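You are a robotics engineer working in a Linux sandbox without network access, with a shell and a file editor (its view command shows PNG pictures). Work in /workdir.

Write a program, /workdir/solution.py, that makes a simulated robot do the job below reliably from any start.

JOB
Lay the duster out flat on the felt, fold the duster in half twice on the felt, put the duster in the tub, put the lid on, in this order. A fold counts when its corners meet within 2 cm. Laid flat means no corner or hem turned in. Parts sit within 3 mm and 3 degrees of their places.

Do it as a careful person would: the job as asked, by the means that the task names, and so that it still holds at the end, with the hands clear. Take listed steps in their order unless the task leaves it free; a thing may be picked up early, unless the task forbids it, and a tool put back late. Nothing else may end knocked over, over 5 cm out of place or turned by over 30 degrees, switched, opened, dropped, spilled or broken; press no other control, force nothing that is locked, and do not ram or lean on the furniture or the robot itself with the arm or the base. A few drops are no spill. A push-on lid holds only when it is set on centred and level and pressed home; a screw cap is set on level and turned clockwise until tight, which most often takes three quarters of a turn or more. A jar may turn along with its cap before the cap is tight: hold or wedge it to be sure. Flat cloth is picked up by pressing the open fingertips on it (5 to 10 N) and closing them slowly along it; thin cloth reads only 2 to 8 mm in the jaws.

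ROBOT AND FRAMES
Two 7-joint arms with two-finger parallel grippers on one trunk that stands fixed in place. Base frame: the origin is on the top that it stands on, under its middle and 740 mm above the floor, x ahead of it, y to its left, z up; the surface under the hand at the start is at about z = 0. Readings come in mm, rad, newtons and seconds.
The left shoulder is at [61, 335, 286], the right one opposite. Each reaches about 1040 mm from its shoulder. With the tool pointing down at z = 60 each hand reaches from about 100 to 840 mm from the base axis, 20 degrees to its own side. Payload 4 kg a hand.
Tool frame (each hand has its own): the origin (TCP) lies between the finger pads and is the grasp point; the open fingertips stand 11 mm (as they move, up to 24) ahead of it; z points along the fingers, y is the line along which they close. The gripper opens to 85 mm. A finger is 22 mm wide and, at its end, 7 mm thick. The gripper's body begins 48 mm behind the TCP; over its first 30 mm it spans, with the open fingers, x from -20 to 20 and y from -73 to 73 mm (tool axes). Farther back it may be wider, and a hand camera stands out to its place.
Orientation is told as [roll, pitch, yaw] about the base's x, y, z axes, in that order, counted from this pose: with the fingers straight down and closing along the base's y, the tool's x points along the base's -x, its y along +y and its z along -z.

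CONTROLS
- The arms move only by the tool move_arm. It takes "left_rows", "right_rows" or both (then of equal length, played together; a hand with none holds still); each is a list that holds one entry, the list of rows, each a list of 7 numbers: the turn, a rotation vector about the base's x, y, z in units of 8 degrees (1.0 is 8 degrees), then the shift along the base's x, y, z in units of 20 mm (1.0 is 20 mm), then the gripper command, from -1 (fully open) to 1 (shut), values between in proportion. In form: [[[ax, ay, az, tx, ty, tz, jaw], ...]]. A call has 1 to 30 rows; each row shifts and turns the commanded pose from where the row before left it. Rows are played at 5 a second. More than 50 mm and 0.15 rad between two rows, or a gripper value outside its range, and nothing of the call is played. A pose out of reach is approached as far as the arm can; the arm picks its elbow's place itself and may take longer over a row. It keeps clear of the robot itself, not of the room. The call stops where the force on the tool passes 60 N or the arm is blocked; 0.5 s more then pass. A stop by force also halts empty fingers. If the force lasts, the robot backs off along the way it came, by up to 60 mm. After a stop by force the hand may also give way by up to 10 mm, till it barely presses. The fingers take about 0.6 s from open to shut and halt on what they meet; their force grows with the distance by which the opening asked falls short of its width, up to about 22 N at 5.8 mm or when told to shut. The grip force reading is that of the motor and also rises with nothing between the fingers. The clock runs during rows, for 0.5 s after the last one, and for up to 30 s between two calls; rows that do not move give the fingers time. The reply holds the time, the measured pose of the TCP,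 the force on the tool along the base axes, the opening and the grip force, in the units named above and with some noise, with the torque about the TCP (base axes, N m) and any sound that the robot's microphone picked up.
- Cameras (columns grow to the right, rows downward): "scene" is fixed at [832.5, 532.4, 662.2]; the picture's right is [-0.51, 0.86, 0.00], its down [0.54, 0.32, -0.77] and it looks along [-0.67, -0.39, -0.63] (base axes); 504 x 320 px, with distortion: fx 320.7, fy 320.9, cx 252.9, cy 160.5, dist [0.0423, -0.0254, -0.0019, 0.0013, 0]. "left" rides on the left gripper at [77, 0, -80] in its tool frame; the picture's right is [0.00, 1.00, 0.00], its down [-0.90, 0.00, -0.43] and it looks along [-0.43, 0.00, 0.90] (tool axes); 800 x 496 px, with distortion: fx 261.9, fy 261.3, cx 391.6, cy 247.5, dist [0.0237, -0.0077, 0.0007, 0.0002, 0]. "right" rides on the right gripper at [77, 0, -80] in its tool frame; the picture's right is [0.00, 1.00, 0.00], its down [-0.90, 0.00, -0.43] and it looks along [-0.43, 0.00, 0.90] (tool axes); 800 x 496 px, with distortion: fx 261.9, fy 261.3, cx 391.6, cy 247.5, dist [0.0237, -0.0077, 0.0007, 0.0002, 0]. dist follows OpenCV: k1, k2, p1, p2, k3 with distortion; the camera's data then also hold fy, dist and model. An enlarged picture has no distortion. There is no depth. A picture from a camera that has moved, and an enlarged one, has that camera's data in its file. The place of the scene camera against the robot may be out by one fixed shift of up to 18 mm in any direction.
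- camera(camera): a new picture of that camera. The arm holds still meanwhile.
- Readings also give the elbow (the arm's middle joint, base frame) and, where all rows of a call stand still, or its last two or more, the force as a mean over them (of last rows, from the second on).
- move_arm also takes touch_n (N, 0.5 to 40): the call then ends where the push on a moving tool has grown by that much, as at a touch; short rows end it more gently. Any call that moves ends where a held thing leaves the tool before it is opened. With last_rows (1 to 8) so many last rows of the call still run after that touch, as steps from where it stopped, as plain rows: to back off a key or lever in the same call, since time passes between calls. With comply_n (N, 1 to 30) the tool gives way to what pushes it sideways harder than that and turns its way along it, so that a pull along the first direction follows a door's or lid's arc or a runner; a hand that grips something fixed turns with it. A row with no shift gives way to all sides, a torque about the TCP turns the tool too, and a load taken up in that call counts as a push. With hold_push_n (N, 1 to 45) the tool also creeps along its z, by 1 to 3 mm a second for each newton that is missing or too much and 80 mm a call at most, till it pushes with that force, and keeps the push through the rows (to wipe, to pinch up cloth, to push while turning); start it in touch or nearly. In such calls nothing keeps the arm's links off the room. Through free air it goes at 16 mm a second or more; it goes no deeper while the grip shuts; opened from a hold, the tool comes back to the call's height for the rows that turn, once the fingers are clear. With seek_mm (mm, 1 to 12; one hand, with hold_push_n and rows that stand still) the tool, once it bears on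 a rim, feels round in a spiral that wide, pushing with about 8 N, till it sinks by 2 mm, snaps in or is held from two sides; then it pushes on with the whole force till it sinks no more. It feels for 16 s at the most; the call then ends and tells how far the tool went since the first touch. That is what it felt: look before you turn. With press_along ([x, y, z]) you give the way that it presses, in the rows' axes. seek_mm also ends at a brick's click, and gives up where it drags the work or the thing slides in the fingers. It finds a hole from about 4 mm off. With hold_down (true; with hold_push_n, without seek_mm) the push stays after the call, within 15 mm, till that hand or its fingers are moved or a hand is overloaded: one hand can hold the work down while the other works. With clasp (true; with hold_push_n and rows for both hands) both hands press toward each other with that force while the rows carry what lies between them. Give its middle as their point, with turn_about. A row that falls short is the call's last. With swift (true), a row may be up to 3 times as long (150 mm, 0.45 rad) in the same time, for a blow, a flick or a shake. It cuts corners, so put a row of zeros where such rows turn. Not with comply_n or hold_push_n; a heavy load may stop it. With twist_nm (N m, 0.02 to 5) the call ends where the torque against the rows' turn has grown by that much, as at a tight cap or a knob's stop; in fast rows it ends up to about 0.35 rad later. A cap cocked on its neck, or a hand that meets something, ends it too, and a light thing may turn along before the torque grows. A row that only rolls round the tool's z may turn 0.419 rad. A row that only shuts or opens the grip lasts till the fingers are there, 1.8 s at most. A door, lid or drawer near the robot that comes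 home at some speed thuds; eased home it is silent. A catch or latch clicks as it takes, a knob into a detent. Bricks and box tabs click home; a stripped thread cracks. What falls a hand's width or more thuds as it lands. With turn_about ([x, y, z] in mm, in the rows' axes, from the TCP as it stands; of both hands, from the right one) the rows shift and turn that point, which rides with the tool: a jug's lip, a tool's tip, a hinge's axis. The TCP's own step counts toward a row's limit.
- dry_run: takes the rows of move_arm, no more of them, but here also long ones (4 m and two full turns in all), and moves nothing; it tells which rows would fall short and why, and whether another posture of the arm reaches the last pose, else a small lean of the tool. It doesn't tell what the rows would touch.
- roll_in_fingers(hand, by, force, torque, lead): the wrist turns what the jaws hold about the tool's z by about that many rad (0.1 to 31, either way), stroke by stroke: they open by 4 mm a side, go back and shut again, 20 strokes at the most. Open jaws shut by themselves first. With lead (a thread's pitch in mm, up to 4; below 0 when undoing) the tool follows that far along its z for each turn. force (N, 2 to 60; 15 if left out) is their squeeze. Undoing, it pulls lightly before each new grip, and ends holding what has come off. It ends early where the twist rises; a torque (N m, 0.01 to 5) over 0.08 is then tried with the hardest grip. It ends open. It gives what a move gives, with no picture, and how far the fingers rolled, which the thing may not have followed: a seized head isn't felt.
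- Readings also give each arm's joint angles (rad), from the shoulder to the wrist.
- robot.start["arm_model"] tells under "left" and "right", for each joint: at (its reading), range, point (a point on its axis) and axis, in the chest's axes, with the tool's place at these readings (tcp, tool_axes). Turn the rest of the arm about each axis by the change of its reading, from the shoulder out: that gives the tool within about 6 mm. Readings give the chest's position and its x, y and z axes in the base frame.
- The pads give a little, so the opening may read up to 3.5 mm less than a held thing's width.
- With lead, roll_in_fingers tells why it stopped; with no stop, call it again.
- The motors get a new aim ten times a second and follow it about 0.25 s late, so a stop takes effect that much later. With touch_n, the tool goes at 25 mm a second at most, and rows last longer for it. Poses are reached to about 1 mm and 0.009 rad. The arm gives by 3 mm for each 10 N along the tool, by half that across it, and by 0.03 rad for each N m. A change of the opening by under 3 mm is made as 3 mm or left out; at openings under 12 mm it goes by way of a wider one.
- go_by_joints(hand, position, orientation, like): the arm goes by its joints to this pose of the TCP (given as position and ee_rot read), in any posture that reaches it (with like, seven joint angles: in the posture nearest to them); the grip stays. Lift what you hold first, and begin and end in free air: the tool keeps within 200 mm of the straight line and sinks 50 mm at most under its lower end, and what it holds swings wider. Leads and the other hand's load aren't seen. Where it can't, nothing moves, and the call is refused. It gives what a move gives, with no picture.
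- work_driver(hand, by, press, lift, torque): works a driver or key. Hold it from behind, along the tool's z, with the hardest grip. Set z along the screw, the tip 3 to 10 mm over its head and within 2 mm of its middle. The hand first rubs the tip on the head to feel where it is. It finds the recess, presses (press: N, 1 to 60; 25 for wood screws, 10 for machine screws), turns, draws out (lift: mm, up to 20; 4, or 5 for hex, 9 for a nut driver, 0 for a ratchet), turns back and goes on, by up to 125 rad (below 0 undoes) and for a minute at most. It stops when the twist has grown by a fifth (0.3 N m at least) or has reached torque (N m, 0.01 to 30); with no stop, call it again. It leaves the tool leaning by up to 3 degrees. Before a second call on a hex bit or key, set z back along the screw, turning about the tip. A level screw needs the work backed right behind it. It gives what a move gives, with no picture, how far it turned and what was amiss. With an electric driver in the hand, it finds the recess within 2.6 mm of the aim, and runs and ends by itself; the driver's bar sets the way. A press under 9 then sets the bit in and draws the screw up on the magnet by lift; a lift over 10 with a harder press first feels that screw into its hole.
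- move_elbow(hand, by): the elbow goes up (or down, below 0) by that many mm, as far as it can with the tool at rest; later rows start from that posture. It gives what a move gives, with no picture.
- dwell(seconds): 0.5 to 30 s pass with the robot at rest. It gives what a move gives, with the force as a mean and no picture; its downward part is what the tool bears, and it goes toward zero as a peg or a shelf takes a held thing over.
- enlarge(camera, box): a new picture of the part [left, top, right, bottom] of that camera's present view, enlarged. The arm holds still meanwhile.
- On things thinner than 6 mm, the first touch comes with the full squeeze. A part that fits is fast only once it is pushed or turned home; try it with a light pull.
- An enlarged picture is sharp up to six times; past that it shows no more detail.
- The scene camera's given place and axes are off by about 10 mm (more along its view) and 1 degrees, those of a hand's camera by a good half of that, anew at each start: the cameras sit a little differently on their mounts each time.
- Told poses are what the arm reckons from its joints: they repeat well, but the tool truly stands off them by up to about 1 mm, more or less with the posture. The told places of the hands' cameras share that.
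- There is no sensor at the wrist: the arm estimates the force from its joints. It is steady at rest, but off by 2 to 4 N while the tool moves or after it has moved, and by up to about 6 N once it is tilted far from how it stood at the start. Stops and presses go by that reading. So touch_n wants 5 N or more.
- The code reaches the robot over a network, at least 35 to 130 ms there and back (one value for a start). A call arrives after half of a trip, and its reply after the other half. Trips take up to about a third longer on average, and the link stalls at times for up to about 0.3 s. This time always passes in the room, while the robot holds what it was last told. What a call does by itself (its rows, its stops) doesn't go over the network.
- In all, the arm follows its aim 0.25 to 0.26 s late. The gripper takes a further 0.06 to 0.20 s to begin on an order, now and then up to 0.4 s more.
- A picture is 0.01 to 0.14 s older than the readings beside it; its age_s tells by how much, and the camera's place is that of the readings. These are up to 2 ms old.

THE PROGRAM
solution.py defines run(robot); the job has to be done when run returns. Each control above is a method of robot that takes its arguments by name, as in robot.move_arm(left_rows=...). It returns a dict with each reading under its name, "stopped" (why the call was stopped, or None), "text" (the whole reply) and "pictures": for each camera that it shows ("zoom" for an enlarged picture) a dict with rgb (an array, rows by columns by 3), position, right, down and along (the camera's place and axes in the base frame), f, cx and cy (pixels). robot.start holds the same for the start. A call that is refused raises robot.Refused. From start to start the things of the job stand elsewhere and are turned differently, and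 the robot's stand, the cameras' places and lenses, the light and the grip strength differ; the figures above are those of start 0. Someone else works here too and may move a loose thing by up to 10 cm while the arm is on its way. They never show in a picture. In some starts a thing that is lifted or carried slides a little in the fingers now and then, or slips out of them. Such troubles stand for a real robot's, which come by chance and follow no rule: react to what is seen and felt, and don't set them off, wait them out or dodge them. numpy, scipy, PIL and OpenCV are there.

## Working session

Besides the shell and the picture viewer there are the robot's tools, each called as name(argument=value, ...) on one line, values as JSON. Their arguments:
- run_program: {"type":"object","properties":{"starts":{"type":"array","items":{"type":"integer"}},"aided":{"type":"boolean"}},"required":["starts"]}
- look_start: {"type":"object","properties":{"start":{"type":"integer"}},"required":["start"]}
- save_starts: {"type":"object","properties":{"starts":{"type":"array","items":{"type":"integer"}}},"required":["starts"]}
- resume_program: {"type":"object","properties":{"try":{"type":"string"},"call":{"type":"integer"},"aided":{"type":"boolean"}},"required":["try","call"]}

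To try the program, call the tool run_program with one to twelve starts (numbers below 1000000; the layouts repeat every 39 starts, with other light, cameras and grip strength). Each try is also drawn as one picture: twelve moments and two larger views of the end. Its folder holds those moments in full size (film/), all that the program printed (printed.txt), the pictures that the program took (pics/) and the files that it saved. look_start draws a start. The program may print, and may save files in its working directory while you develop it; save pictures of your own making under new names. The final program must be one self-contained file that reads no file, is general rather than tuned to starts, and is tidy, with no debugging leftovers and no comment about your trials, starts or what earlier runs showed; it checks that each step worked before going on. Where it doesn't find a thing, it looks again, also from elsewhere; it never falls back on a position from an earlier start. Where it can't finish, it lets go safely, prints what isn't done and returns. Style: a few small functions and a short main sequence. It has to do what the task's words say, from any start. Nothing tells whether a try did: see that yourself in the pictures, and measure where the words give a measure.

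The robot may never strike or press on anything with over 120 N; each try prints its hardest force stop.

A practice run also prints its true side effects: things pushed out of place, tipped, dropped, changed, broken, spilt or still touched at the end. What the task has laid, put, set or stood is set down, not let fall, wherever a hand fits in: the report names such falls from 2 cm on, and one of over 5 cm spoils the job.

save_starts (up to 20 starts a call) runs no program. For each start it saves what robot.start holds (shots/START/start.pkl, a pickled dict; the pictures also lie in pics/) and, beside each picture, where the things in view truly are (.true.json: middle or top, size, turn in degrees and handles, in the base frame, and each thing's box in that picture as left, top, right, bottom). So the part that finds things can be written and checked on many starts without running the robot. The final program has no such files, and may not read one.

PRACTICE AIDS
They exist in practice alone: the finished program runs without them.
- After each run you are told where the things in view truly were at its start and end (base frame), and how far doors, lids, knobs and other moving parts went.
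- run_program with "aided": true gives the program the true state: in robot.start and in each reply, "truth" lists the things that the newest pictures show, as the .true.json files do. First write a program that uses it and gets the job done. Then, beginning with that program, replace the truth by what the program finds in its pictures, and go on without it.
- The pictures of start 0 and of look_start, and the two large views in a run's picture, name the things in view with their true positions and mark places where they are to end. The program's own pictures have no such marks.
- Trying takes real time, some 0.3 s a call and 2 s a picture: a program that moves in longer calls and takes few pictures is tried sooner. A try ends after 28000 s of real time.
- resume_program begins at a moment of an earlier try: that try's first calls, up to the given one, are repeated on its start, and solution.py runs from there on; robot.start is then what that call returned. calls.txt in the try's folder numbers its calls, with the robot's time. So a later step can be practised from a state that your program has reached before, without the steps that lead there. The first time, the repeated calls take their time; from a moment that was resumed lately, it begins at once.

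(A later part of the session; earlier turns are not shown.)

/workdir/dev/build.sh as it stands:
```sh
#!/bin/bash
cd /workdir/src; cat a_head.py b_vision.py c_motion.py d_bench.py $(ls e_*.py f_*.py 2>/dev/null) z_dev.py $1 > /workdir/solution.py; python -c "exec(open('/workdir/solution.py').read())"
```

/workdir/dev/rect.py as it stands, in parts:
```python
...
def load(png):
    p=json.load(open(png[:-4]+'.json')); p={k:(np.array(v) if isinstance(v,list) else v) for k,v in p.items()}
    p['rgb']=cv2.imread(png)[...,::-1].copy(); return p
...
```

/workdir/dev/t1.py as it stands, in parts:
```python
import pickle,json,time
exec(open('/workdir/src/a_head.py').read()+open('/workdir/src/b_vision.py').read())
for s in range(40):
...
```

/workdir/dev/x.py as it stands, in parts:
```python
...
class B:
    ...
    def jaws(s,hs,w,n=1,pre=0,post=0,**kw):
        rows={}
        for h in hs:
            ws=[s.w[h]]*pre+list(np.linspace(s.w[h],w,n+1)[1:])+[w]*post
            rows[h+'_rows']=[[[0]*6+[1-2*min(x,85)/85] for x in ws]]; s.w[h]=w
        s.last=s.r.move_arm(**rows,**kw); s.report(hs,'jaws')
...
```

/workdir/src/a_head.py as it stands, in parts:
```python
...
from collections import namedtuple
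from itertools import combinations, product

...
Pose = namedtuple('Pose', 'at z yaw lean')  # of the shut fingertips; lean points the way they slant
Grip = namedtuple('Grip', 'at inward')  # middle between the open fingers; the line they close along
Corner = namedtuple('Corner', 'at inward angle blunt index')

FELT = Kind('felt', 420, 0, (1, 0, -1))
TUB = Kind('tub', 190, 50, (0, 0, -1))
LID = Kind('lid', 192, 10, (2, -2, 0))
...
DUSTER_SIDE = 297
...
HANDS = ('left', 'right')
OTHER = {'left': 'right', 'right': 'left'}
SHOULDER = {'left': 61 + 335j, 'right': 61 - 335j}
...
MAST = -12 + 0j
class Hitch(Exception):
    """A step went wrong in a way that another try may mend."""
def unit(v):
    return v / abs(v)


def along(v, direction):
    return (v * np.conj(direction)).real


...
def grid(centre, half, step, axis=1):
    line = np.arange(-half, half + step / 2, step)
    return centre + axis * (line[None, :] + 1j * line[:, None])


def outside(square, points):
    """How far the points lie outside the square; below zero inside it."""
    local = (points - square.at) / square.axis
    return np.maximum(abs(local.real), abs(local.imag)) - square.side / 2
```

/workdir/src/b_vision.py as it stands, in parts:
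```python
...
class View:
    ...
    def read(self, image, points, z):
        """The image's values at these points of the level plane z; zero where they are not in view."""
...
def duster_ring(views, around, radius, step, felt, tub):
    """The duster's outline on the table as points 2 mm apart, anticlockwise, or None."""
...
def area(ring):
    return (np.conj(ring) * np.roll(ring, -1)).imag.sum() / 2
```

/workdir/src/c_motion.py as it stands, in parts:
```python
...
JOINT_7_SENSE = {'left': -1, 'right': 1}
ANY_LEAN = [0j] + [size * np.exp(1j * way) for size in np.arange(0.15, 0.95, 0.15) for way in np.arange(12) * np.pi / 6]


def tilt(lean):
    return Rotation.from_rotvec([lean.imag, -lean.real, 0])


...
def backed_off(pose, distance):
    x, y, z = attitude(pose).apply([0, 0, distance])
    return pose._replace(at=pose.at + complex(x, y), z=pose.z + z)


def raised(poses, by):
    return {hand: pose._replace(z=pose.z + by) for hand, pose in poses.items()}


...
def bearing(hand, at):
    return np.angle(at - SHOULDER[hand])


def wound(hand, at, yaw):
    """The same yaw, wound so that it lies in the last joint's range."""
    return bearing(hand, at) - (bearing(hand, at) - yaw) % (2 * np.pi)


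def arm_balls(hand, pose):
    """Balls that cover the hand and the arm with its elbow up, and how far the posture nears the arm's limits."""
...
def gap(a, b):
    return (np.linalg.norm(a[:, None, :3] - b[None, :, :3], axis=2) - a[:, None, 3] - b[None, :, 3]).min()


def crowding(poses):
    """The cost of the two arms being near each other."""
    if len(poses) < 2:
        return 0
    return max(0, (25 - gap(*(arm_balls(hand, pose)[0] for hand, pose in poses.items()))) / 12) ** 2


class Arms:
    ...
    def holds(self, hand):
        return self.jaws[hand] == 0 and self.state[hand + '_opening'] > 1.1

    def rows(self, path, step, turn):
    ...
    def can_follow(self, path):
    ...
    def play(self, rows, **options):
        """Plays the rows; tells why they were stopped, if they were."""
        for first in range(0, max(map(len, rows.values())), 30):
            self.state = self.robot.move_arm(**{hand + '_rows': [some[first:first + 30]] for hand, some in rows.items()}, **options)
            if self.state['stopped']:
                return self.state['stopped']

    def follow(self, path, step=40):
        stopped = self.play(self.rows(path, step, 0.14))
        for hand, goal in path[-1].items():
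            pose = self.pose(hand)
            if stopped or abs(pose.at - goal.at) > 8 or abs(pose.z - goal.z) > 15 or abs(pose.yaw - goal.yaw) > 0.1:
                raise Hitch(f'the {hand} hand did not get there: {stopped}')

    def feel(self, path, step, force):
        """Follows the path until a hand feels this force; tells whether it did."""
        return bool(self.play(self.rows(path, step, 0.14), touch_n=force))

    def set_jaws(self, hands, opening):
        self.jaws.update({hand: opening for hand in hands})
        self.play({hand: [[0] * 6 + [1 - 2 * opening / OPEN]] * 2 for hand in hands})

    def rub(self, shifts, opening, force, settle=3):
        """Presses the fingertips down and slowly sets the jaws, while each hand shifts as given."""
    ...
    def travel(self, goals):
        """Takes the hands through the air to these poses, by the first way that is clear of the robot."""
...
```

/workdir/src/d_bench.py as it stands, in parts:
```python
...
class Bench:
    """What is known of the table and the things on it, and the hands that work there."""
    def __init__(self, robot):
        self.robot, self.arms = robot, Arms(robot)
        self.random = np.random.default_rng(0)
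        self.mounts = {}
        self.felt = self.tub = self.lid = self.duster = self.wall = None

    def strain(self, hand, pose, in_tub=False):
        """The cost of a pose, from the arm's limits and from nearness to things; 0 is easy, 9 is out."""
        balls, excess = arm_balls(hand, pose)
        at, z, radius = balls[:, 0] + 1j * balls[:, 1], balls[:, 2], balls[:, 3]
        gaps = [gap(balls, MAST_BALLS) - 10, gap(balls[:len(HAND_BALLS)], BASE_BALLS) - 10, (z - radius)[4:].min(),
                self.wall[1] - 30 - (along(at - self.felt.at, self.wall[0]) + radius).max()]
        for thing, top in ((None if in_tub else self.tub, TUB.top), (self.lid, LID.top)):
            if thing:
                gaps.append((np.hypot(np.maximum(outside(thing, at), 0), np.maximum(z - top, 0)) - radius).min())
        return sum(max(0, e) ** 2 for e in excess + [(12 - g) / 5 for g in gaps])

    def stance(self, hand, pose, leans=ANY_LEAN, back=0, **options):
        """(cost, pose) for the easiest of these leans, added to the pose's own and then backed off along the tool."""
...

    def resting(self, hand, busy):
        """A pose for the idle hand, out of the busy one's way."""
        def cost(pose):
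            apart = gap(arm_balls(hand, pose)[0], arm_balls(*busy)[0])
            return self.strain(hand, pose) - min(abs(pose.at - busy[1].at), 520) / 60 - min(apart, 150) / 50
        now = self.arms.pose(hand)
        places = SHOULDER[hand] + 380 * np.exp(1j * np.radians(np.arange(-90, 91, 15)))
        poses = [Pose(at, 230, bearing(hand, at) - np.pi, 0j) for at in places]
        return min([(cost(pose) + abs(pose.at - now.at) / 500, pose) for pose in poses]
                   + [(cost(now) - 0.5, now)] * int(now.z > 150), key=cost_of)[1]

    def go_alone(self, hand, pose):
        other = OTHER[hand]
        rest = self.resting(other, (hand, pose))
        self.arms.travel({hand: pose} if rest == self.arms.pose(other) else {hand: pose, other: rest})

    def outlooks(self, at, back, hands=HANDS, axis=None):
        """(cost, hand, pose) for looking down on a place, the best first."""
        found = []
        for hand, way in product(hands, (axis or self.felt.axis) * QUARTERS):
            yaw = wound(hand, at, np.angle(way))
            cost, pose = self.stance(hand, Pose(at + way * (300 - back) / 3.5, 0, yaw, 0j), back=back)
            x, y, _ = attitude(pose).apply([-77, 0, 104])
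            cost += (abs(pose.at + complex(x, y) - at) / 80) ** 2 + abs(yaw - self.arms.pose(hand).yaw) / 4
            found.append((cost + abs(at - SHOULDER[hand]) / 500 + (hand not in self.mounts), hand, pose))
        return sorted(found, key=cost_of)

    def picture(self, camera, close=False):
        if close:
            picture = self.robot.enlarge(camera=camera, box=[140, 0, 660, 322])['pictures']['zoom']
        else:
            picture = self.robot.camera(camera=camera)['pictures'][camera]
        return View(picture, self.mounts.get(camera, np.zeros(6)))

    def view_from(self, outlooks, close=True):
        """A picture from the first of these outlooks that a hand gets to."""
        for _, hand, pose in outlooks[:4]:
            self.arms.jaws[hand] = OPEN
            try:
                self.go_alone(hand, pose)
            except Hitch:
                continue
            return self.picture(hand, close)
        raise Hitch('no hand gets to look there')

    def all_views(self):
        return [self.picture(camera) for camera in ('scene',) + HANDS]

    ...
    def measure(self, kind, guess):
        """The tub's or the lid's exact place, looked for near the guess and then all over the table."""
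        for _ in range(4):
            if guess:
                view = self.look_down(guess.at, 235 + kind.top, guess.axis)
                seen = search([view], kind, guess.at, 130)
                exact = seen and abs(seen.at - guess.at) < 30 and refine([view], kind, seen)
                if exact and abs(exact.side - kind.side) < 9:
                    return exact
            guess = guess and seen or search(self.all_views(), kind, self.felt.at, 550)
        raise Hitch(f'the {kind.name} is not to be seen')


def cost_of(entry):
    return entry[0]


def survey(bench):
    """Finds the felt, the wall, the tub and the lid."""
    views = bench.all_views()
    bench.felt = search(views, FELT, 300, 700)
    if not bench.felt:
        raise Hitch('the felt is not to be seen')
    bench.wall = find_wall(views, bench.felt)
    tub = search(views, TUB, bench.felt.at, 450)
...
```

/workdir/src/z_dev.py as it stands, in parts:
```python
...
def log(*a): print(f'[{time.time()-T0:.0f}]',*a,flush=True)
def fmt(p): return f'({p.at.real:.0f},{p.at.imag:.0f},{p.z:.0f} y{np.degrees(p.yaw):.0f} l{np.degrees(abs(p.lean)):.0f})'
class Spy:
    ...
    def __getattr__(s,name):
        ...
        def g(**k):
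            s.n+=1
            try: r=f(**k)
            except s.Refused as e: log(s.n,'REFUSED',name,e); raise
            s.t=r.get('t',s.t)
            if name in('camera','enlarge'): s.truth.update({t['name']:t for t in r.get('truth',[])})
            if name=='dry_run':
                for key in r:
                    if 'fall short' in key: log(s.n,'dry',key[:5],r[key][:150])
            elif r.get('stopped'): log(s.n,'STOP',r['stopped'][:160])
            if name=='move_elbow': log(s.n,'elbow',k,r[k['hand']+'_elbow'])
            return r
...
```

```bash
cd /workdir; python - <<'E'
p='src/a_head.py'; s=open(p).read()
s=s.replace("from itertools import combinations, product","from itertools import permutations, product")
s=s.replace("""Corner = namedtuple('Corner', 'at inward angle blunt index')
""","""Corner = namedtuple('Corner', 'at inward angle blunt index')
Lay = namedtuple('Lay', 'length behind spots')  # what hangs; hands to its middle once laid; (cost, middle, way)s
Move = namedtuple('Move', 'grips ahead lay')  # ahead points from the cloth to the side that it is held by
""")
open(p,'w').write(s)
p='src/b_vision.py'; s=open(p).read()
s+='''

def corners_of(ring):
    """The outline's jutting corners in their order; blunt is how much of the tip is missing."""
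    turn = np.angle((np.roll(ring, -12) - ring) / (ring - np.roll(ring, 12)))
    corners = []
    for index in np.flatnonzero((turn > 0.5) & (turn == maximum_filter1d(turn, 19, mode='wrap'))):
        near = np.roll(ring, -index)
        before, after = near[-13:-5].mean(), near[6:14].mean()
        back, forth = unit(near[-23:-15].mean() - before), unit(near[16:24].mean() - after)
        angle = np.angle(back / forth) % (2 * np.pi)
        if 0.2 < angle < 2.7:
            inward = unit(back + forth)
            meeting = before + back * along(after - before, 1j * forth) / along(back, 1j * forth)
            tip = min(near[np.arange(-8, 9)], key=lambda point: along(point, inward))
            corners.append(Corner(tip, inward, angle, along(tip - meeting, inward), index))
    return corners


def sides_of(ring, corners):
    """(corner, next corner, how far the outline between them strays from straight) all round."""
    for a, b in zip(corners, corners[1:] + corners[:1]):
        if a is not b:
            points = np.roll(ring, -a.index)[:(b.index - a.index) % len(ring)]
            yield a, b, abs(along(points - a.at, 1j * unit(b.at - a.at))).max()


def still_there(view, ring, near, slack):
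    """Whether the duster's outline near that place is still where the ring has it."""
    outward = -1j * unit(np.roll(ring, -3) - np.roll(ring, 3))
    points = (ring + outward * np.array([[-slack], [slack]]))[:, abs(ring - near) < 80]
    inner, outer = view.read(view.blue < -0.16, points, 2) > 0.5
    clear = view.read(view.light > -1, points, 2).min(0) > 0.9
    return ((~inner | outer) & clear).sum() <= 0.4 * clear.sum() + 2
'''
open(p,'w').write(s)
p='src/c_motion.py'; s=open(p).read()
s=s.replace("""

def tilt(lean):""","""
SIDE_LEAN = 0.12 * np.array([0, 1, -1, 2, -2, 3, -3, 4, -4, 5, -5])
OUT = 14  # the cost from which a pose or a plan is not tried


def tilt(lean):""",1).replace("* np.pi / 6]\n\nSIDE","* np.pi / 6]\nSIDE")
open(p,'w').write(s)
p='src/d_bench.py'; s=open(p).read()
a=s.index("    def resting("); b=s.index("    def outlooks(")
s=s[:a]+'''    def resting(self, hand, busy):
        """A pose for this hand that is out of the way of the other one's poses."""
        taken = np.vstack([arm_balls(OTHER[hand], pose)[0] for pose in busy])

        def cost(pose):
            apart = gap(arm_balls(hand, pose)[0], taken)
            return self.strain(hand, pose) - min(abs(pose.at - busy[0].at), 520) / 60 - min(apart, 150) / 15
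        now = self.arms.pose(hand)
        places = SHOULDER[hand] + 380 * np.exp(1j * np.radians(np.arange(-120, 121, 15)))
        poses = [Pose(at, 230, bearing(hand, at) - np.pi, 0j) for at in places]
        return min([(cost(pose) + abs(pose.at - now.at) / 500, pose) for pose in poses]
                   + [(cost(now) - 0.5, now)] * int(now.z > 150), key=cost_of)[1]

    def go(self, goals, then=()):
        """Takes hands to their goals, and an idle hand out of the way of these and of the path that follows."""
        for idle in set(HANDS) - set(goals):
            rest = self.resting(idle, [stop[OTHER[idle]] for stop in (goals, *then)])
            if rest != self.arms.pose(idle):
                goals = {**goals, idle: rest}
        self.arms.travel(goals)

'''+s[b:]
s=s.replace("self.go_alone(hand, pose)","self.go({hand: pose})").replace("0 is easy, 9 is out.","0 is easy.")
s=s.replace("self.felt = self.tub = self.lid = self.duster = self.wall = None","self.felt = self.tub = self.lid = self.duster = self.wall = None")
s=s.replace('''        raise Hitch(f'the {kind.name} is not to be seen')
''','''        raise Hitch(f'the {kind.name} is not to be seen')

    def outline(self):
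        """The duster's outline from above; it is looked for where it was last and then all over the table."""
        for _ in range(5):
            ring = duster_ring([self.look_down(self.duster, 300)], self.duster, 330, 1.2, self.felt, self.tub)
            if ring is not None and abs(ring.mean() - self.duster) < 70:
                self.duster = ring.mean()
                return ring
            if ring is None:
                ring = duster_ring(self.all_views(), self.felt.at, 650, 4, self.felt, self.tub)
            self.duster = self.felt.at + 300 * self.random.normal(size=2) @ [1, 1j] if ring is None else ring.mean()
        raise Hitch('the duster is not to be seen')
''')
open(p,'w').write(s)
E
cat > src/e_cloth.py <<'E'


# ---------------------------------------------------------------- pinching and laying cloth

def middle_of(poses):
    return np.mean([pose.at for pose in poses.values()])


def stances(bench, poses):
    """(cost, poses) with the leans that the arms need; near the table a hand's two fingers stay level."""
    cost, leant = 0, {}
    for hand, pose in poses.items():
        way, inward = np.exp(1j * pose.yaw), middle_of(poses) - pose.at
        splay = way * along(inward, way) / (abs(inward) + 1) * max(0, 100 - abs(inward)) / 160
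        strain, leant[hand] = bench.stance(hand, pose._replace(lean=splay), ANY_LEAN if pose.z > 40 else SIDE_LEAN * way)
        cost += strain
    return cost + crowding(leant), leant


def pinch_stances(bench, grips):
    """(cost, poses) for every way to share the grips out among the hands, the best first."""
    found = []
    for hands, sides in product(permutations(HANDS, len(grips)), product((1j, -1j), repeat=len(grips))):
        found.append(stances(bench, {hand: Pose(grip.at, 0, wound(hand, grip.at, np.angle(grip.inward * side)), 0j)
                                     for hand, grip, side in zip(hands, grips, sides)}))
    return sorted(found, key=cost_of)


def clutter(bench, points, overhang=-6):
    """The cost of cloth lying at these points, off the felt or against other things."""
    gaps = [overhang - outside(bench.felt, points), outside(bench.tub, points) - 12, outside(bench.lid, points) - 8]
    gaps += [abs(points - post) - 58 for post in (MAST, *SHOULDER.values())]
    return sum((max(0, -gap.min()) / 8) ** 2 for gap in gaps)


def rectangle(length, width):
    ring = np.exp(2j * np.pi * np.arange(48) / 48)
    ring /= np.maximum(abs(ring.real), abs(ring.imag))
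    return (ring.real * length + 1j * ring.imag * width) / 2


def lay_plans(bench, held, ahead, lay, limit=OUT):
    """(cost, way, path) for hanging the cloth over a spot's far end (4 stops) and drawing it down; the best first."""
    middle, height, plans = middle_of(held), max(pose.z for pose in held.values()), []
    high = lay.length + 45
    for spot_cost, centre, way in lay.spots:
        end, turn = centre + way * lay.behind, np.angle(way / ahead)
        across = end - way * high - middle
        stops = [(middle + across * share, turn * share, max(z * high, min(height, high)))
                 for share, z in ((0, 0.45), (0.3, 0.9), (0.65, 1), (1, 1))]
        stops += [(end + way * s, turn, z) for s, z in ((-high, high - 35), (80 - high, high - 70),
                                                        (35 - high / 2, high / 2 - 20), (-15, 30), (10, 14), (0, 2))]
        base, worst, path = spot_cost + abs(turn) / 3 + abs(across) / 800, 0, []
        for at, angle, z in reversed(stops):
            if base + worst >= limit:
                break
            cost, poses = stances(bench, {hand: Pose(at + (pose.at - middle) * np.exp(1j * angle), z, pose.yaw + angle, 0j)
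                                          for hand, pose in held.items()})
            worst, path = max(worst, cost), [poses] + path
        if base + worst < limit:
            plans.append((base + worst, way, path))
            limit = min(limit, base + worst + 2)
    return sorted(plans, key=cost_of)


def best_move(bench, moves):
    """Of (cost, move)s the one that costs least with the arms' strain, its pinching poses and the path after them."""
    limit, best = 3 * OUT, None
    for doubt, move in sorted(moves, key=cost_of):
        for cost, poses in pinch_stances(bench, move.grips) if doubt < limit else ():
            if cost < OUT:
                for lay_cost, _, path in lay_plans(bench, poses, move.ahead, move.lay, min(OUT, 2 * (limit - doubt) - cost))[:1]:
                    limit, best = doubt + (cost + lay_cost) / 2, (move, poses, path)
    if not best:
        raise Hitch('the duster lies out of reach')
    return best


def pinch(bench, ring, moves, width, creep):
    """Pinches the cloth for the best of the moves; while they shut, the fingers creep inward by that much."""
    arms = bench.arms
    move, poses, path = best_move(bench, moves)
    arms.jaws.update({hand: width for hand in poses})
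    bench.go({hand: backed_off(pose, 70) for hand, pose in poses.items()}, path)
    for hand, pose in poses.items():
        if not still_there(bench.picture(hand), ring, pose.at, 8 if area(ring) > 0.35 * DUSTER_SIDE ** 2 else 12):
            raise Hitch('the duster has been moved')
    arms.follow([{hand: backed_off(pose, 22) for hand, pose in poses.items()}], 20)
    arms.feel([{hand: backed_off(pose, 1) for hand, pose in poses.items()}], 5, 8)
    arms.rub({hand: grip.inward * creep for hand, grip in zip(poses, move.grips)}, 0, 6)
    bench.inward = {hand: grip.inward / np.exp(1j * poses[hand].yaw) for hand, grip in zip(poses, move.grips)}
    return move


def holders(bench):
    hands = [hand for hand in HANDS if bench.arms.holds(hand)]
    if not hands:
        raise Hitch('the duster is not in the fingers')
    return hands


def hang(bench, hands, ahead, lay):
    """Carries the cloth to where it hangs ready to be laid; returns the way that it will be drawn and that path."""
    for _, way, path in lay_plans(bench, bench.arms.poses(hands), ahead, lay, 2 * OUT)[:6]:
        if bench.arms.can_follow(path):
            bench.arms.follow(path[:4])
            bench.duster = middle_of(path[-1]) - way * lay.behind
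            return way, path[4:]
    raise Hitch('there is no way to lay the duster from this hold')


def let_go(bench, hands, width, smooth):
    """Opens the fingers and lifts them off; to smooth the pinch out, they press and wipe outward as they open."""
    arms = bench.arms
    if smooth:
        arms.rub({hand: -bench.inward[hand] * np.exp(1j * arms.pose(hand).yaw) * smooth for hand in hands}, width, 5)
    else:
        arms.set_jaws(hands, width)
    arms.follow([raised(arms.poses(hands), 70)], 25)


def set_down(bench):
    """After a hitch: lowers what is still held, lets go of it and lifts the hands."""
    arms = bench.arms
    for hand in HANDS:
        if arms.holds(hand):
            arms.feel([{hand: arms.pose(hand)._replace(z=12)}], 20, 10)
    for hand in HANDS:
        arms.set_jaws([hand], max(arms.jaws[hand], 45))
        if arms.pose(hand).z < 90:
            arms.play(arms.rows([{hand: arms.pose(hand)._replace(z=100)}], 25, 0.14))


# ---------------------------------------------------------------- spreading the duster

CORNER_WIDTH, HEM_SPAN = 38, 236


def corner_grip(corner):
    return Grip(corner.at + corner.inward * np.clip(28 - corner.blunt, 18, 26), corner.inward)


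def spreading_lays(bench):
    """Where on the felt the duster can be laid from one corner, and from a hem so that both hands reach it again."""
    spots = []
    for way in bench.felt.axis * np.exp(2j * np.pi * np.arange(12) / 12):
        fits = [(clutter(bench, centre + way * rectangle(DUSTER_SIDE, DUSTER_SIDE)), centre)
                for centre in grid(bench.felt.at, 54, 18, bench.felt.axis).ravel()]
        fits = sorted(fits, key=cost_of)
        fits = [fit for fit in fits if fit[0] < min(fits[0][0] + 1, OUT)]
        tail = [way * unit(-1 + side) for side in (1j, -1j)]
        reached = [(cost + pinch_stances(bench, [Grip(centre + 183 * out, -out) for out in tail])[0][0] / 2, centre, way)
                   for cost, centre in fits[::len(fits) // 14 + 1]]
        spots += sorted(reached, key=cost_of)[:3]
    least, middle, _ = min(spots, key=cost_of)
    hem = Lay(262, 105, sorted([(cost - least, centre, way) for cost, centre, way in spots], key=cost_of)[:12])
    kite = np.r_[np.linspace(-230, 200, 12), 100j, -100j]
    drapes = [(clutter(bench, middle + way * kite, 25) / 2, middle, way)
              for way in bench.felt.axis * np.exp(2j * np.pi * np.arange(12) / 12)]
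    return Lay(380, 168, sorted(drapes, key=cost_of)), hem


def falseness(corner):
    """How little this looks like one of the duster's own corners, lying open."""
    return min(abs(corner.angle - np.pi / 2) / 0.25 + max(0, corner.blunt - 3) / 3, 5)


def spreading_moves(ring, drape, hem):
    """(doubt, move)s: both ends of a straight side for two hands; a corner or any point of the outline for one."""
    corners, moves = corners_of(ring), []
    for a, b, stray in sides_of(ring, corners):
        length = abs(b.at - a.at)
        if 190 < length < 315:
            lesser, greater = sorted(map(falseness, (a, b)))
            doubt = lesser + greater / 2 + max(0, 290 - length) / 40 + stray / 12
            moves.append((doubt, Move([corner_grip(a), corner_grip(b)], -1j * unit(b.at - a.at), hem)))
    for corner in corners:
        doubt = 7 + max(0, corner.angle - 1.7) / 0.3 + max(0, corner.blunt) / 8 - abs(corner.at - ring.mean()) / 150
        moves.append((doubt, Move([corner_grip(corner)], -corner.inward, drape)))
    for point, inward in zip(ring[::25], 1j * unit(np.roll(ring, -8) - np.roll(ring, 8))[::25]):
        moves.append((12, Move([Grip(point + 24 * inward, inward)], -inward, drape)))
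    return moves


def stretch(bench):
    """Draws the hands apart until the cloth between them is taut; tells how far apart they then are."""
    arms = bench.arms

    def apart(by):
        held = arms.poses()
        return [{hand: pose._replace(at=pose.at + by * unit(pose.at - middle_of(held))) for hand, pose in held.items()}]

    def span():
        return abs(arms.pose('left').at - arms.pose('right').at)
    if arms.feel(apart(max(300 - span(), 10) / 2), 2.2, 5):
        arms.follow(apart(-2))
    return span()


def spread(bench, ring, moves, drape):
    """One round of lifting the duster and laying it down again; tells by how many hands it was laid."""
    move = pinch(bench, ring, moves, CORNER_WIDTH, CORNER_WIDTH / 2 - 2)
    hands, ahead, lay = holders(bench), move.ahead, move.lay
    if len(hands) == 2:
        ahead, _ = hang(bench, hands, ahead, lay)
        hands = holders(bench) if stretch(bench) < 290 else holders(bench)[:1]
    if len(hands) < len(move.grips):
        idle, lay = OTHER[hands[0]], drape
        bench.arms.set_jaws([idle], 50)
        bench.arms.travel({idle: bench.resting(idle, [bench.arms.pose(hands[0]), Pose(bench.felt.at, 300, -np.pi, 0j)])})
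    bench.arms.follow(hang(bench, hands, ahead, lay)[1], 25)
    let_go(bench, hands, CORNER_WIDTH + 6, CORNER_WIDTH / 2 + 6)
    return len(hands)


def lies_flat(bench, ring):
    corners = corners_of(ring)
    return (len(corners) == 4 and max(map(falseness, corners)) < 1.2 and area(ring) > 0.965 * DUSTER_SIDE ** 2
            and all(abs(b.at - a.at) > DUSTER_SIDE - 12 and stray < 8 for a, b, stray in sides_of(ring, corners))
            and outside(bench.felt, ring).max() < 0)
E
cat > dev/r2.py <<'E'
_bm=best_move
def best_move(bench,moves):
    t=time.time(); r=_bm(bench,moves); d=[c for c,m in moves if m is r[0]][0]
    log(f'  move doubt {d:.1f}',{h[0]:fmt(p) for h,p in r[1].items()},'->',{h[0]:fmt(p) for h,p in r[2][-1].items()},f'{time.time()-t:.1f}s'); REC[-1]['grips']=[g.at for g in r[0].grips]; return r
_st=stretch
def stretch(bench):
    a=bench.arms; s0=abs(a.pose('left').at-a.pose('right').at); r=_st(bench); log(f'  stretch {s0:.0f}->{r:.0f}',a.state['left_opening'],a.state['right_opening']); return r
REC=[]
_ld=Bench.look_down
def look_down(s,*a,**k): s.lastview=_ld(s,*a,**k); return s.lastview
Bench.look_down=look_down
def note(spy,b,ring):
    d=spy.truth.get('duster',{}); cs=corners_of(ring); v=b.lastview
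    P=grid(b.felt.at if outside(b.felt,ring.mean())<0 else ring.mean(),260,1.0,b.felt.axis)[::-1]
    REC.append(dict(ring=ring,truth=d,img=v.read(v.rgb,P,2).astype(np.uint8),P0=P[0,0],ax=b.felt.axis)); save()
    log(f'#{len(REC)} n{spy.n} t{spy.t:.0f} area {area(ring)/297**2:.3f} open',d.get('lies_open'),'corners',[(round(np.degrees(c.angle)),round(c.blunt)) for c in cs] if len(cs)<6 else len(cs))
def save(): pickle.dump(REC,open('rec.pkl','wb'))
def test(spy,b):
    survey(b); drape,hem=spreading_lays(b)
    log('spots',[(round(c,1),np.round((p-b.felt.at)/b.felt.axis),round(np.degrees(np.angle(w/b.felt.axis)))) for c,p,w in hem.spots[:4]])
    best=stale=0
    for k in range(7):
        try:
            ring=b.outline(); note(spy,b,ring)
            if lies_flat(b,ring): log('FLAT'); return
            stale=0 if area(ring)>best+1500 else stale+1; best=max(best,area(ring))
            moves=[(c+b.random.normal()*0.4,m) for c,m in spreading_moves(ring,drape,hem) if stale<3 or len(m.grips)==1]
            if spread(b,ring,moves,drape)==1: best=stale=0
        except Hitch as e:
            log('HITCH',e); set_down(b)
        save()
    note(spy,b,b.outline())
E
sed -i 's/^def log(\*a): .*/def log(*a): print(f"[{time.time()-T0:.0f}]",*[str(x).replace("np.float64","").replace("np.complex128","") for x in a],flush=True)/; s/r\[key\]\[:150\]/r[key].split("(",1)[-1][:60]/' src/z_dev.py
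dev/build.sh ../dev/r2.py
cat > dev/mock.py <<'E'
# kinematic stand-in robot with a painted table, to catch plain errors
import pickle,json,sys,numpy as np,cv2
from scipy.spatial.transform import Rotation as R
class Mock:
    class Refused(Exception): pass
    def __init__(s,n):
        s.start=pickle.load(open(f'/workdir/shots/{n}/start.pkl','rb')); s.st=dict(s.start); s.T={t['name']:t for t in json.load(open(f'/workdir/shots/{n}/pics/000_scene.true.json'))['things']}
        c=complex(*s.T['duster']['centre'][:2]); s.cloth=c+np.array([90,40+70j,-90+30j,-60-60j,30-70j]); s.lays=0; s.T={k:dict(v) for k,v in s.T.items()}
    def paint(s,p):
        H,W=p['rgb'].shape[:2]; v,u=np.mgrid[:H,:W]; d=((u-p['cx'])/p['f'])[...,None]*p['right']+((v-p['cy'])/p['f'])[...,None]*p['down']+p['along']
        def at(z): t=(z-p['position'][2])/np.minimum(d[...,2],-1e-3); return p['position'][0]+t*d[...,0]+1j*(p['position'][1]+t*d[...,1])
        def loc(n,z): t=s.T[n]; return (at(z)-complex(*t.get('top',t.get('centre'))[:2]))*np.exp(-1j*np.radians(t['yaw']))
        box=lambda q,h:(abs(q.real)<h)&(abs(q.imag)<h)
        im=np.zeros((H,W,3),np.uint8)+np.uint8([70,50,40]); q=loc('felt',0); im[(q.imag>-225)&(q.imag<540)&(abs(q.real)<800)]=200,165,113; im[box(q,210)]=98,99,100
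        a=at(2); m=np.ones((H,W),bool)
        for i in range(len(s.cloth)): m&=((a-s.cloth[i-1])/(s.cloth[i]-s.cloth[i-1])).imag>0
        im[m]=200,165,80; im[box(loc('tub lid',s.T['tub lid'].get('z',10)),96)]=50,150,140
        if 'z' not in s.T['tub lid']: im[box(loc('tub',50),95)]=225,225,222
        p=dict(p,rgb=cv2.GaussianBlur(im,(0,0),0.8)); p.pop('dist',None); return p
    def cam(s,c):
        p=dict(s.start['pictures'][c])
        if c!='scene':
            M=R.from_euler('xyz',s.st[c+'_ee_rot']).as_matrix()@np.diag([-1,1,-1])
            p.update(position=s.st[c+'_position']+M@[77,0,-80],right=M@[0,1,0],down=M@[-.9023,0,-.431],along=M@[-.431,0,.9023])
        return p
    def camera(s,camera): return {'pictures':{camera:s.paint(s.cam(camera))}}
    def enlarge(s,camera,box):
        p=s.cam(camera); k=800/(box[2]-box[0]); p.update(f=p['f']*k,fy=p['f']*k,cx=(p['cx']-box[0])*k,cy=(p['cy']-box[1])*k); return {'pictures':{'zoom':s.paint(p)}}
    def dry_run(s,**k): return {}
    def move_elbow(s,**k): return s.st
    def dwell(s,**k): return s.st
    def move_arm(s,**k):
        s.st=st=dict(s.st); stop='touch_n' in k and len(k)==3 and st['left_position'][2]>200
        for h,sh,sg in (('left',61+335j,-1),('right',61-335j,1)):
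            for r in k.get(h+'_rows',[[]])[0][:2 if stop else 99]:
                assert len(r)==7 and np.linalg.norm(r[3:6])*20<=50 and np.linalg.norm(r[:3])*np.radians(8)<=0.15 and abs(r[6])<=1,r
                st[h+'_position']=np.array(st[h+'_position'])+20*np.array(r[3:6]); rot=R.from_rotvec(np.radians(8)*np.array(r[:3]))*R.from_euler('xyz',st[h+'_ee_rot']); st[h+'_ee_rot']=rot.as_euler('xyz')
                was=st[h+'_opening']; st[h+'_opening']=max((1-r[6])*42.5,2.0)
                if was<3<st[h+'_opening'] and h==[x for x in ('left','right') if x+'_rows' in k][0]: s.lays+=1; s.laid()
            p=st[h+'_position']; b=np.angle(complex(*p[:2])-sh); j=list(st[h+'_joint angles']); j[6]=sg*np.angle(np.exp(1j*(st[h+'_ee_rot'][2]-b+np.pi))); st[h+'_joint angles']=j; st[h+'_elbow']=[sh.real,sh.imag,700]
        st['stopped']='touch' if stop else None; return st
    def laid(s):
        f=s.T['felt']; c=complex(*f['top'][:2]); a=np.exp(1j*np.radians(f['yaw'])); sqr=np.array([1+1j,-1+1j,-1-1j,1-1j])
        shapes=[np.array([200,-20+90j,-200,-20-90j]),np.array([148+148j,-148+148j,-148-100j,-100-148j,148-148j]),148.5*sqr,148.5*sqr.real+74j*sqr.imag,74*sqr]
        s.cloth=c+a*(-40+shapes[min(s.lays-1,4)])
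if __name__=='__main__':
    g={}; exec(compile(open('/workdir/solution.py').read(),'solution.py','exec'),g)
    import os; os.chdir('/tmp')
    for n in sys.argv[1:]: print('== start',n); g['run'](Mock(int(n)))
E
python dev/mock.py 2 0 1 4
```

```text
== start 2
[7] spots [((0.0), (-54-54j), 0), ((0.0), (18-54j), 0), ((0.0), (36-36j), 0), ((0.0), (0j), 30)]
[7] #1 n21 t0 area 0.185 open None corners [(124, 1), (104, 2), (109, 1), (88, 1), (114, 1)]
[8]   move doubt 7.0 {'r': '(260,77,0 y-92 l0)'} -> {'r': '(636,156,2 y-105 l14)'} 1.2s
[9] #2 n35 t0 area 0.402 open None corners [(53, 2), (131, 1), (44, 7), (131, 0)]
[10]   move doubt 6.2 {'r': '(325,127,0 y-45 l3)', 'l': '(476,189,0 y-137 l6)'} -> {'r': '(495,64,2 y-18 l3)', 'l': '(602,187,2 y-110 l6)'} 1.0s
[11] 45 STOP touch
[11]   stretch 142->147 2.0 2.0
[12] #3 n54 t0 area 0.975 open None corners [(135, 1), (135, 1), (90, 2), (90, 1), (90, 2)]
[12]   move doubt 0.4 {'l': '(446,429,0 y-180 l0)', 'r': '(265,248,0 y-90 l0)'} -> {'l': '(570,411,2 y-210 l0)', 'r': '(324,344,2 y-120 l7)'} 0.2s
[13] 64 STOP touch
[13]   stretch 231->236 2.0 2.0
[13] #4 n73 t0 area 0.991 open None corners [(90, 2), (90, 2), (90, 2), (90, 1)]
[13] FLAT
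[13] end t 0.0 calls 73
== start 0
[18] spots [((0.0), (0j), 60), ((0.0), (-36-54j), 90), ((0.0), (-18-54j), 90), ((0.0), (-36-36j), 90)]
[18] #5 n21 t0 area 0.185 open None corners [(124, 1), (103, 3), (109, 1), (88, 2), (114, 1)]
[18]   move doubt 7.0 {'l': '(53,-154,0 y-272 l0)'} -> {'l': '(424,20,2 y-285 l0)'} 0.5s
[19] #6 n37 t0 area 0.403 open None corners [(53, 2), (131, 1), (44, 3), (132, 1)]
[20]   move doubt 6.0 {'l': '(355,157,0 y-225 l7)', 'r': '(175,67,0 y-133 l0)'} -> {'l': '(330,198,2 y-233 l0)', 'r': '(140,133,2 y-141 l0)'} 1.2s
[21] 47 STOP touch
[21]   stretch 179->184 2.0 2.0
[22] #7 n56 t0 area 0.975 open None corners [(135, 1), (135, 1), (90, 2), (90, 2), (90, 2)]
[27]   move doubt 0.6 {'r': '(414,36,0 y-90 l0)', 'l': '(233,216,0 y-180 l21)'} -> {'r': '(166,-70,2 y-210 l7)', 'l': '(412,-5,2 y-300 l0)'} 4.2s
[28] 66 STOP touch
[28]   stretch 231->235 2.0 2.0
[29] #8 n75 t0 area 0.995 open None corners [(90, 2), (90, 2), (90, 1), (90, 2)]
[29] FLAT
[29] end t 0.0 calls 75
== start 1
[33] spots [((0.0), (54+18j), 180), ((0.0), (54+18j), -90), ((0.3), (54+36j), -90), ((0.3), (54+36j), 180)]
[33] #9 n22 t0 area 0.185 open None corners [(125, 1), (103, 2), (108, 2), (89, 1), (114, 1)]
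[34]   move doubt 6.6 {'l': '(-213,136,0 y-297 l7)'} -> {'l': '(203,-302,2 y-165 l0)'} 0.6s
[35] #10 n38 t0 area 0.403 open None corners [(45, 3), (131, 0), (54, 4), (131, 1)]
[37]   move doubt 6.5 {'l': '(228,-283,0 y-315 l0)'} -> {'l': '(322,-183,2 y-285 l0)'} 1.6s
[38] #11 n54 t0 area 0.974 open None corners [(89, 2), (90, 1), (90, 2), (135, 1), (135, 1)]
[41]   move doubt 0.7 {'r': '(288,-163,0 y-90 l7)', 'l': '(105,17,0 y-180 l14)'} -> {'r': '(143,-305,2 y-180 l34)', 'l': '(324,-123,2 y-270 l0)'} 3.4s
[43] 65 STOP touch
[43]   stretch 232->237 2.0 2.0
[44] #12 n75 t0 area 0.995 open None corners [(91, 1), (90, 2), (90, 2), (91, 1)]
[44] FLAT
[44] end t 0.0 calls 75
== start 4
[50] spots [((0.0), (54+36j), 180), ((0.0), (54+54j), 180), ((0.0), (36+36j), 180), ((0.3), (36+18j), -90)]
[51] #13 n21 t0 area 0.185 open None corners [(124, 1), (104, 1), (108, 1), (89, 2), (115, 0)]
[53]   move doubt 6.8 {'l': '(304,443,0 y-272 l14)'} -> {'l': '(214,274,2 y-180 l28)'} 1.5s
[54] #14 n35 t0 area 0.402 open None corners [(52, -1), (131, 1), (54, 3), (132, 1)]
[59]   move doubt 6.6 {'r': '(159,280,0 y-180 l14)'} -> {'r': '(214,274,2 y-180 l0)'} 4.8s
[59] #15 n50 t0 area 0.970 open None corners [(90, 1), (90, 1), (135, 0), (135, 0), (91, 1)]
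[60]   move doubt 0.7 {'r': '(288,-18,0 y-135 l0)', 'l': '(288,239,0 y-225 l14)'} -> {'r': '(319,-4,2 y-135 l0)', 'l': '(319,253,2 y-225 l7)'} 0.9s
[61] 60 STOP touch
[61]   stretch 233->237 2.0 2.0
[63] #16 n69 t0 area 0.991 open None corners [(90, 1), (90, 1), (90, 1), (90, 0)]
[63] FLAT
[63] end t 0.0 calls 69
```

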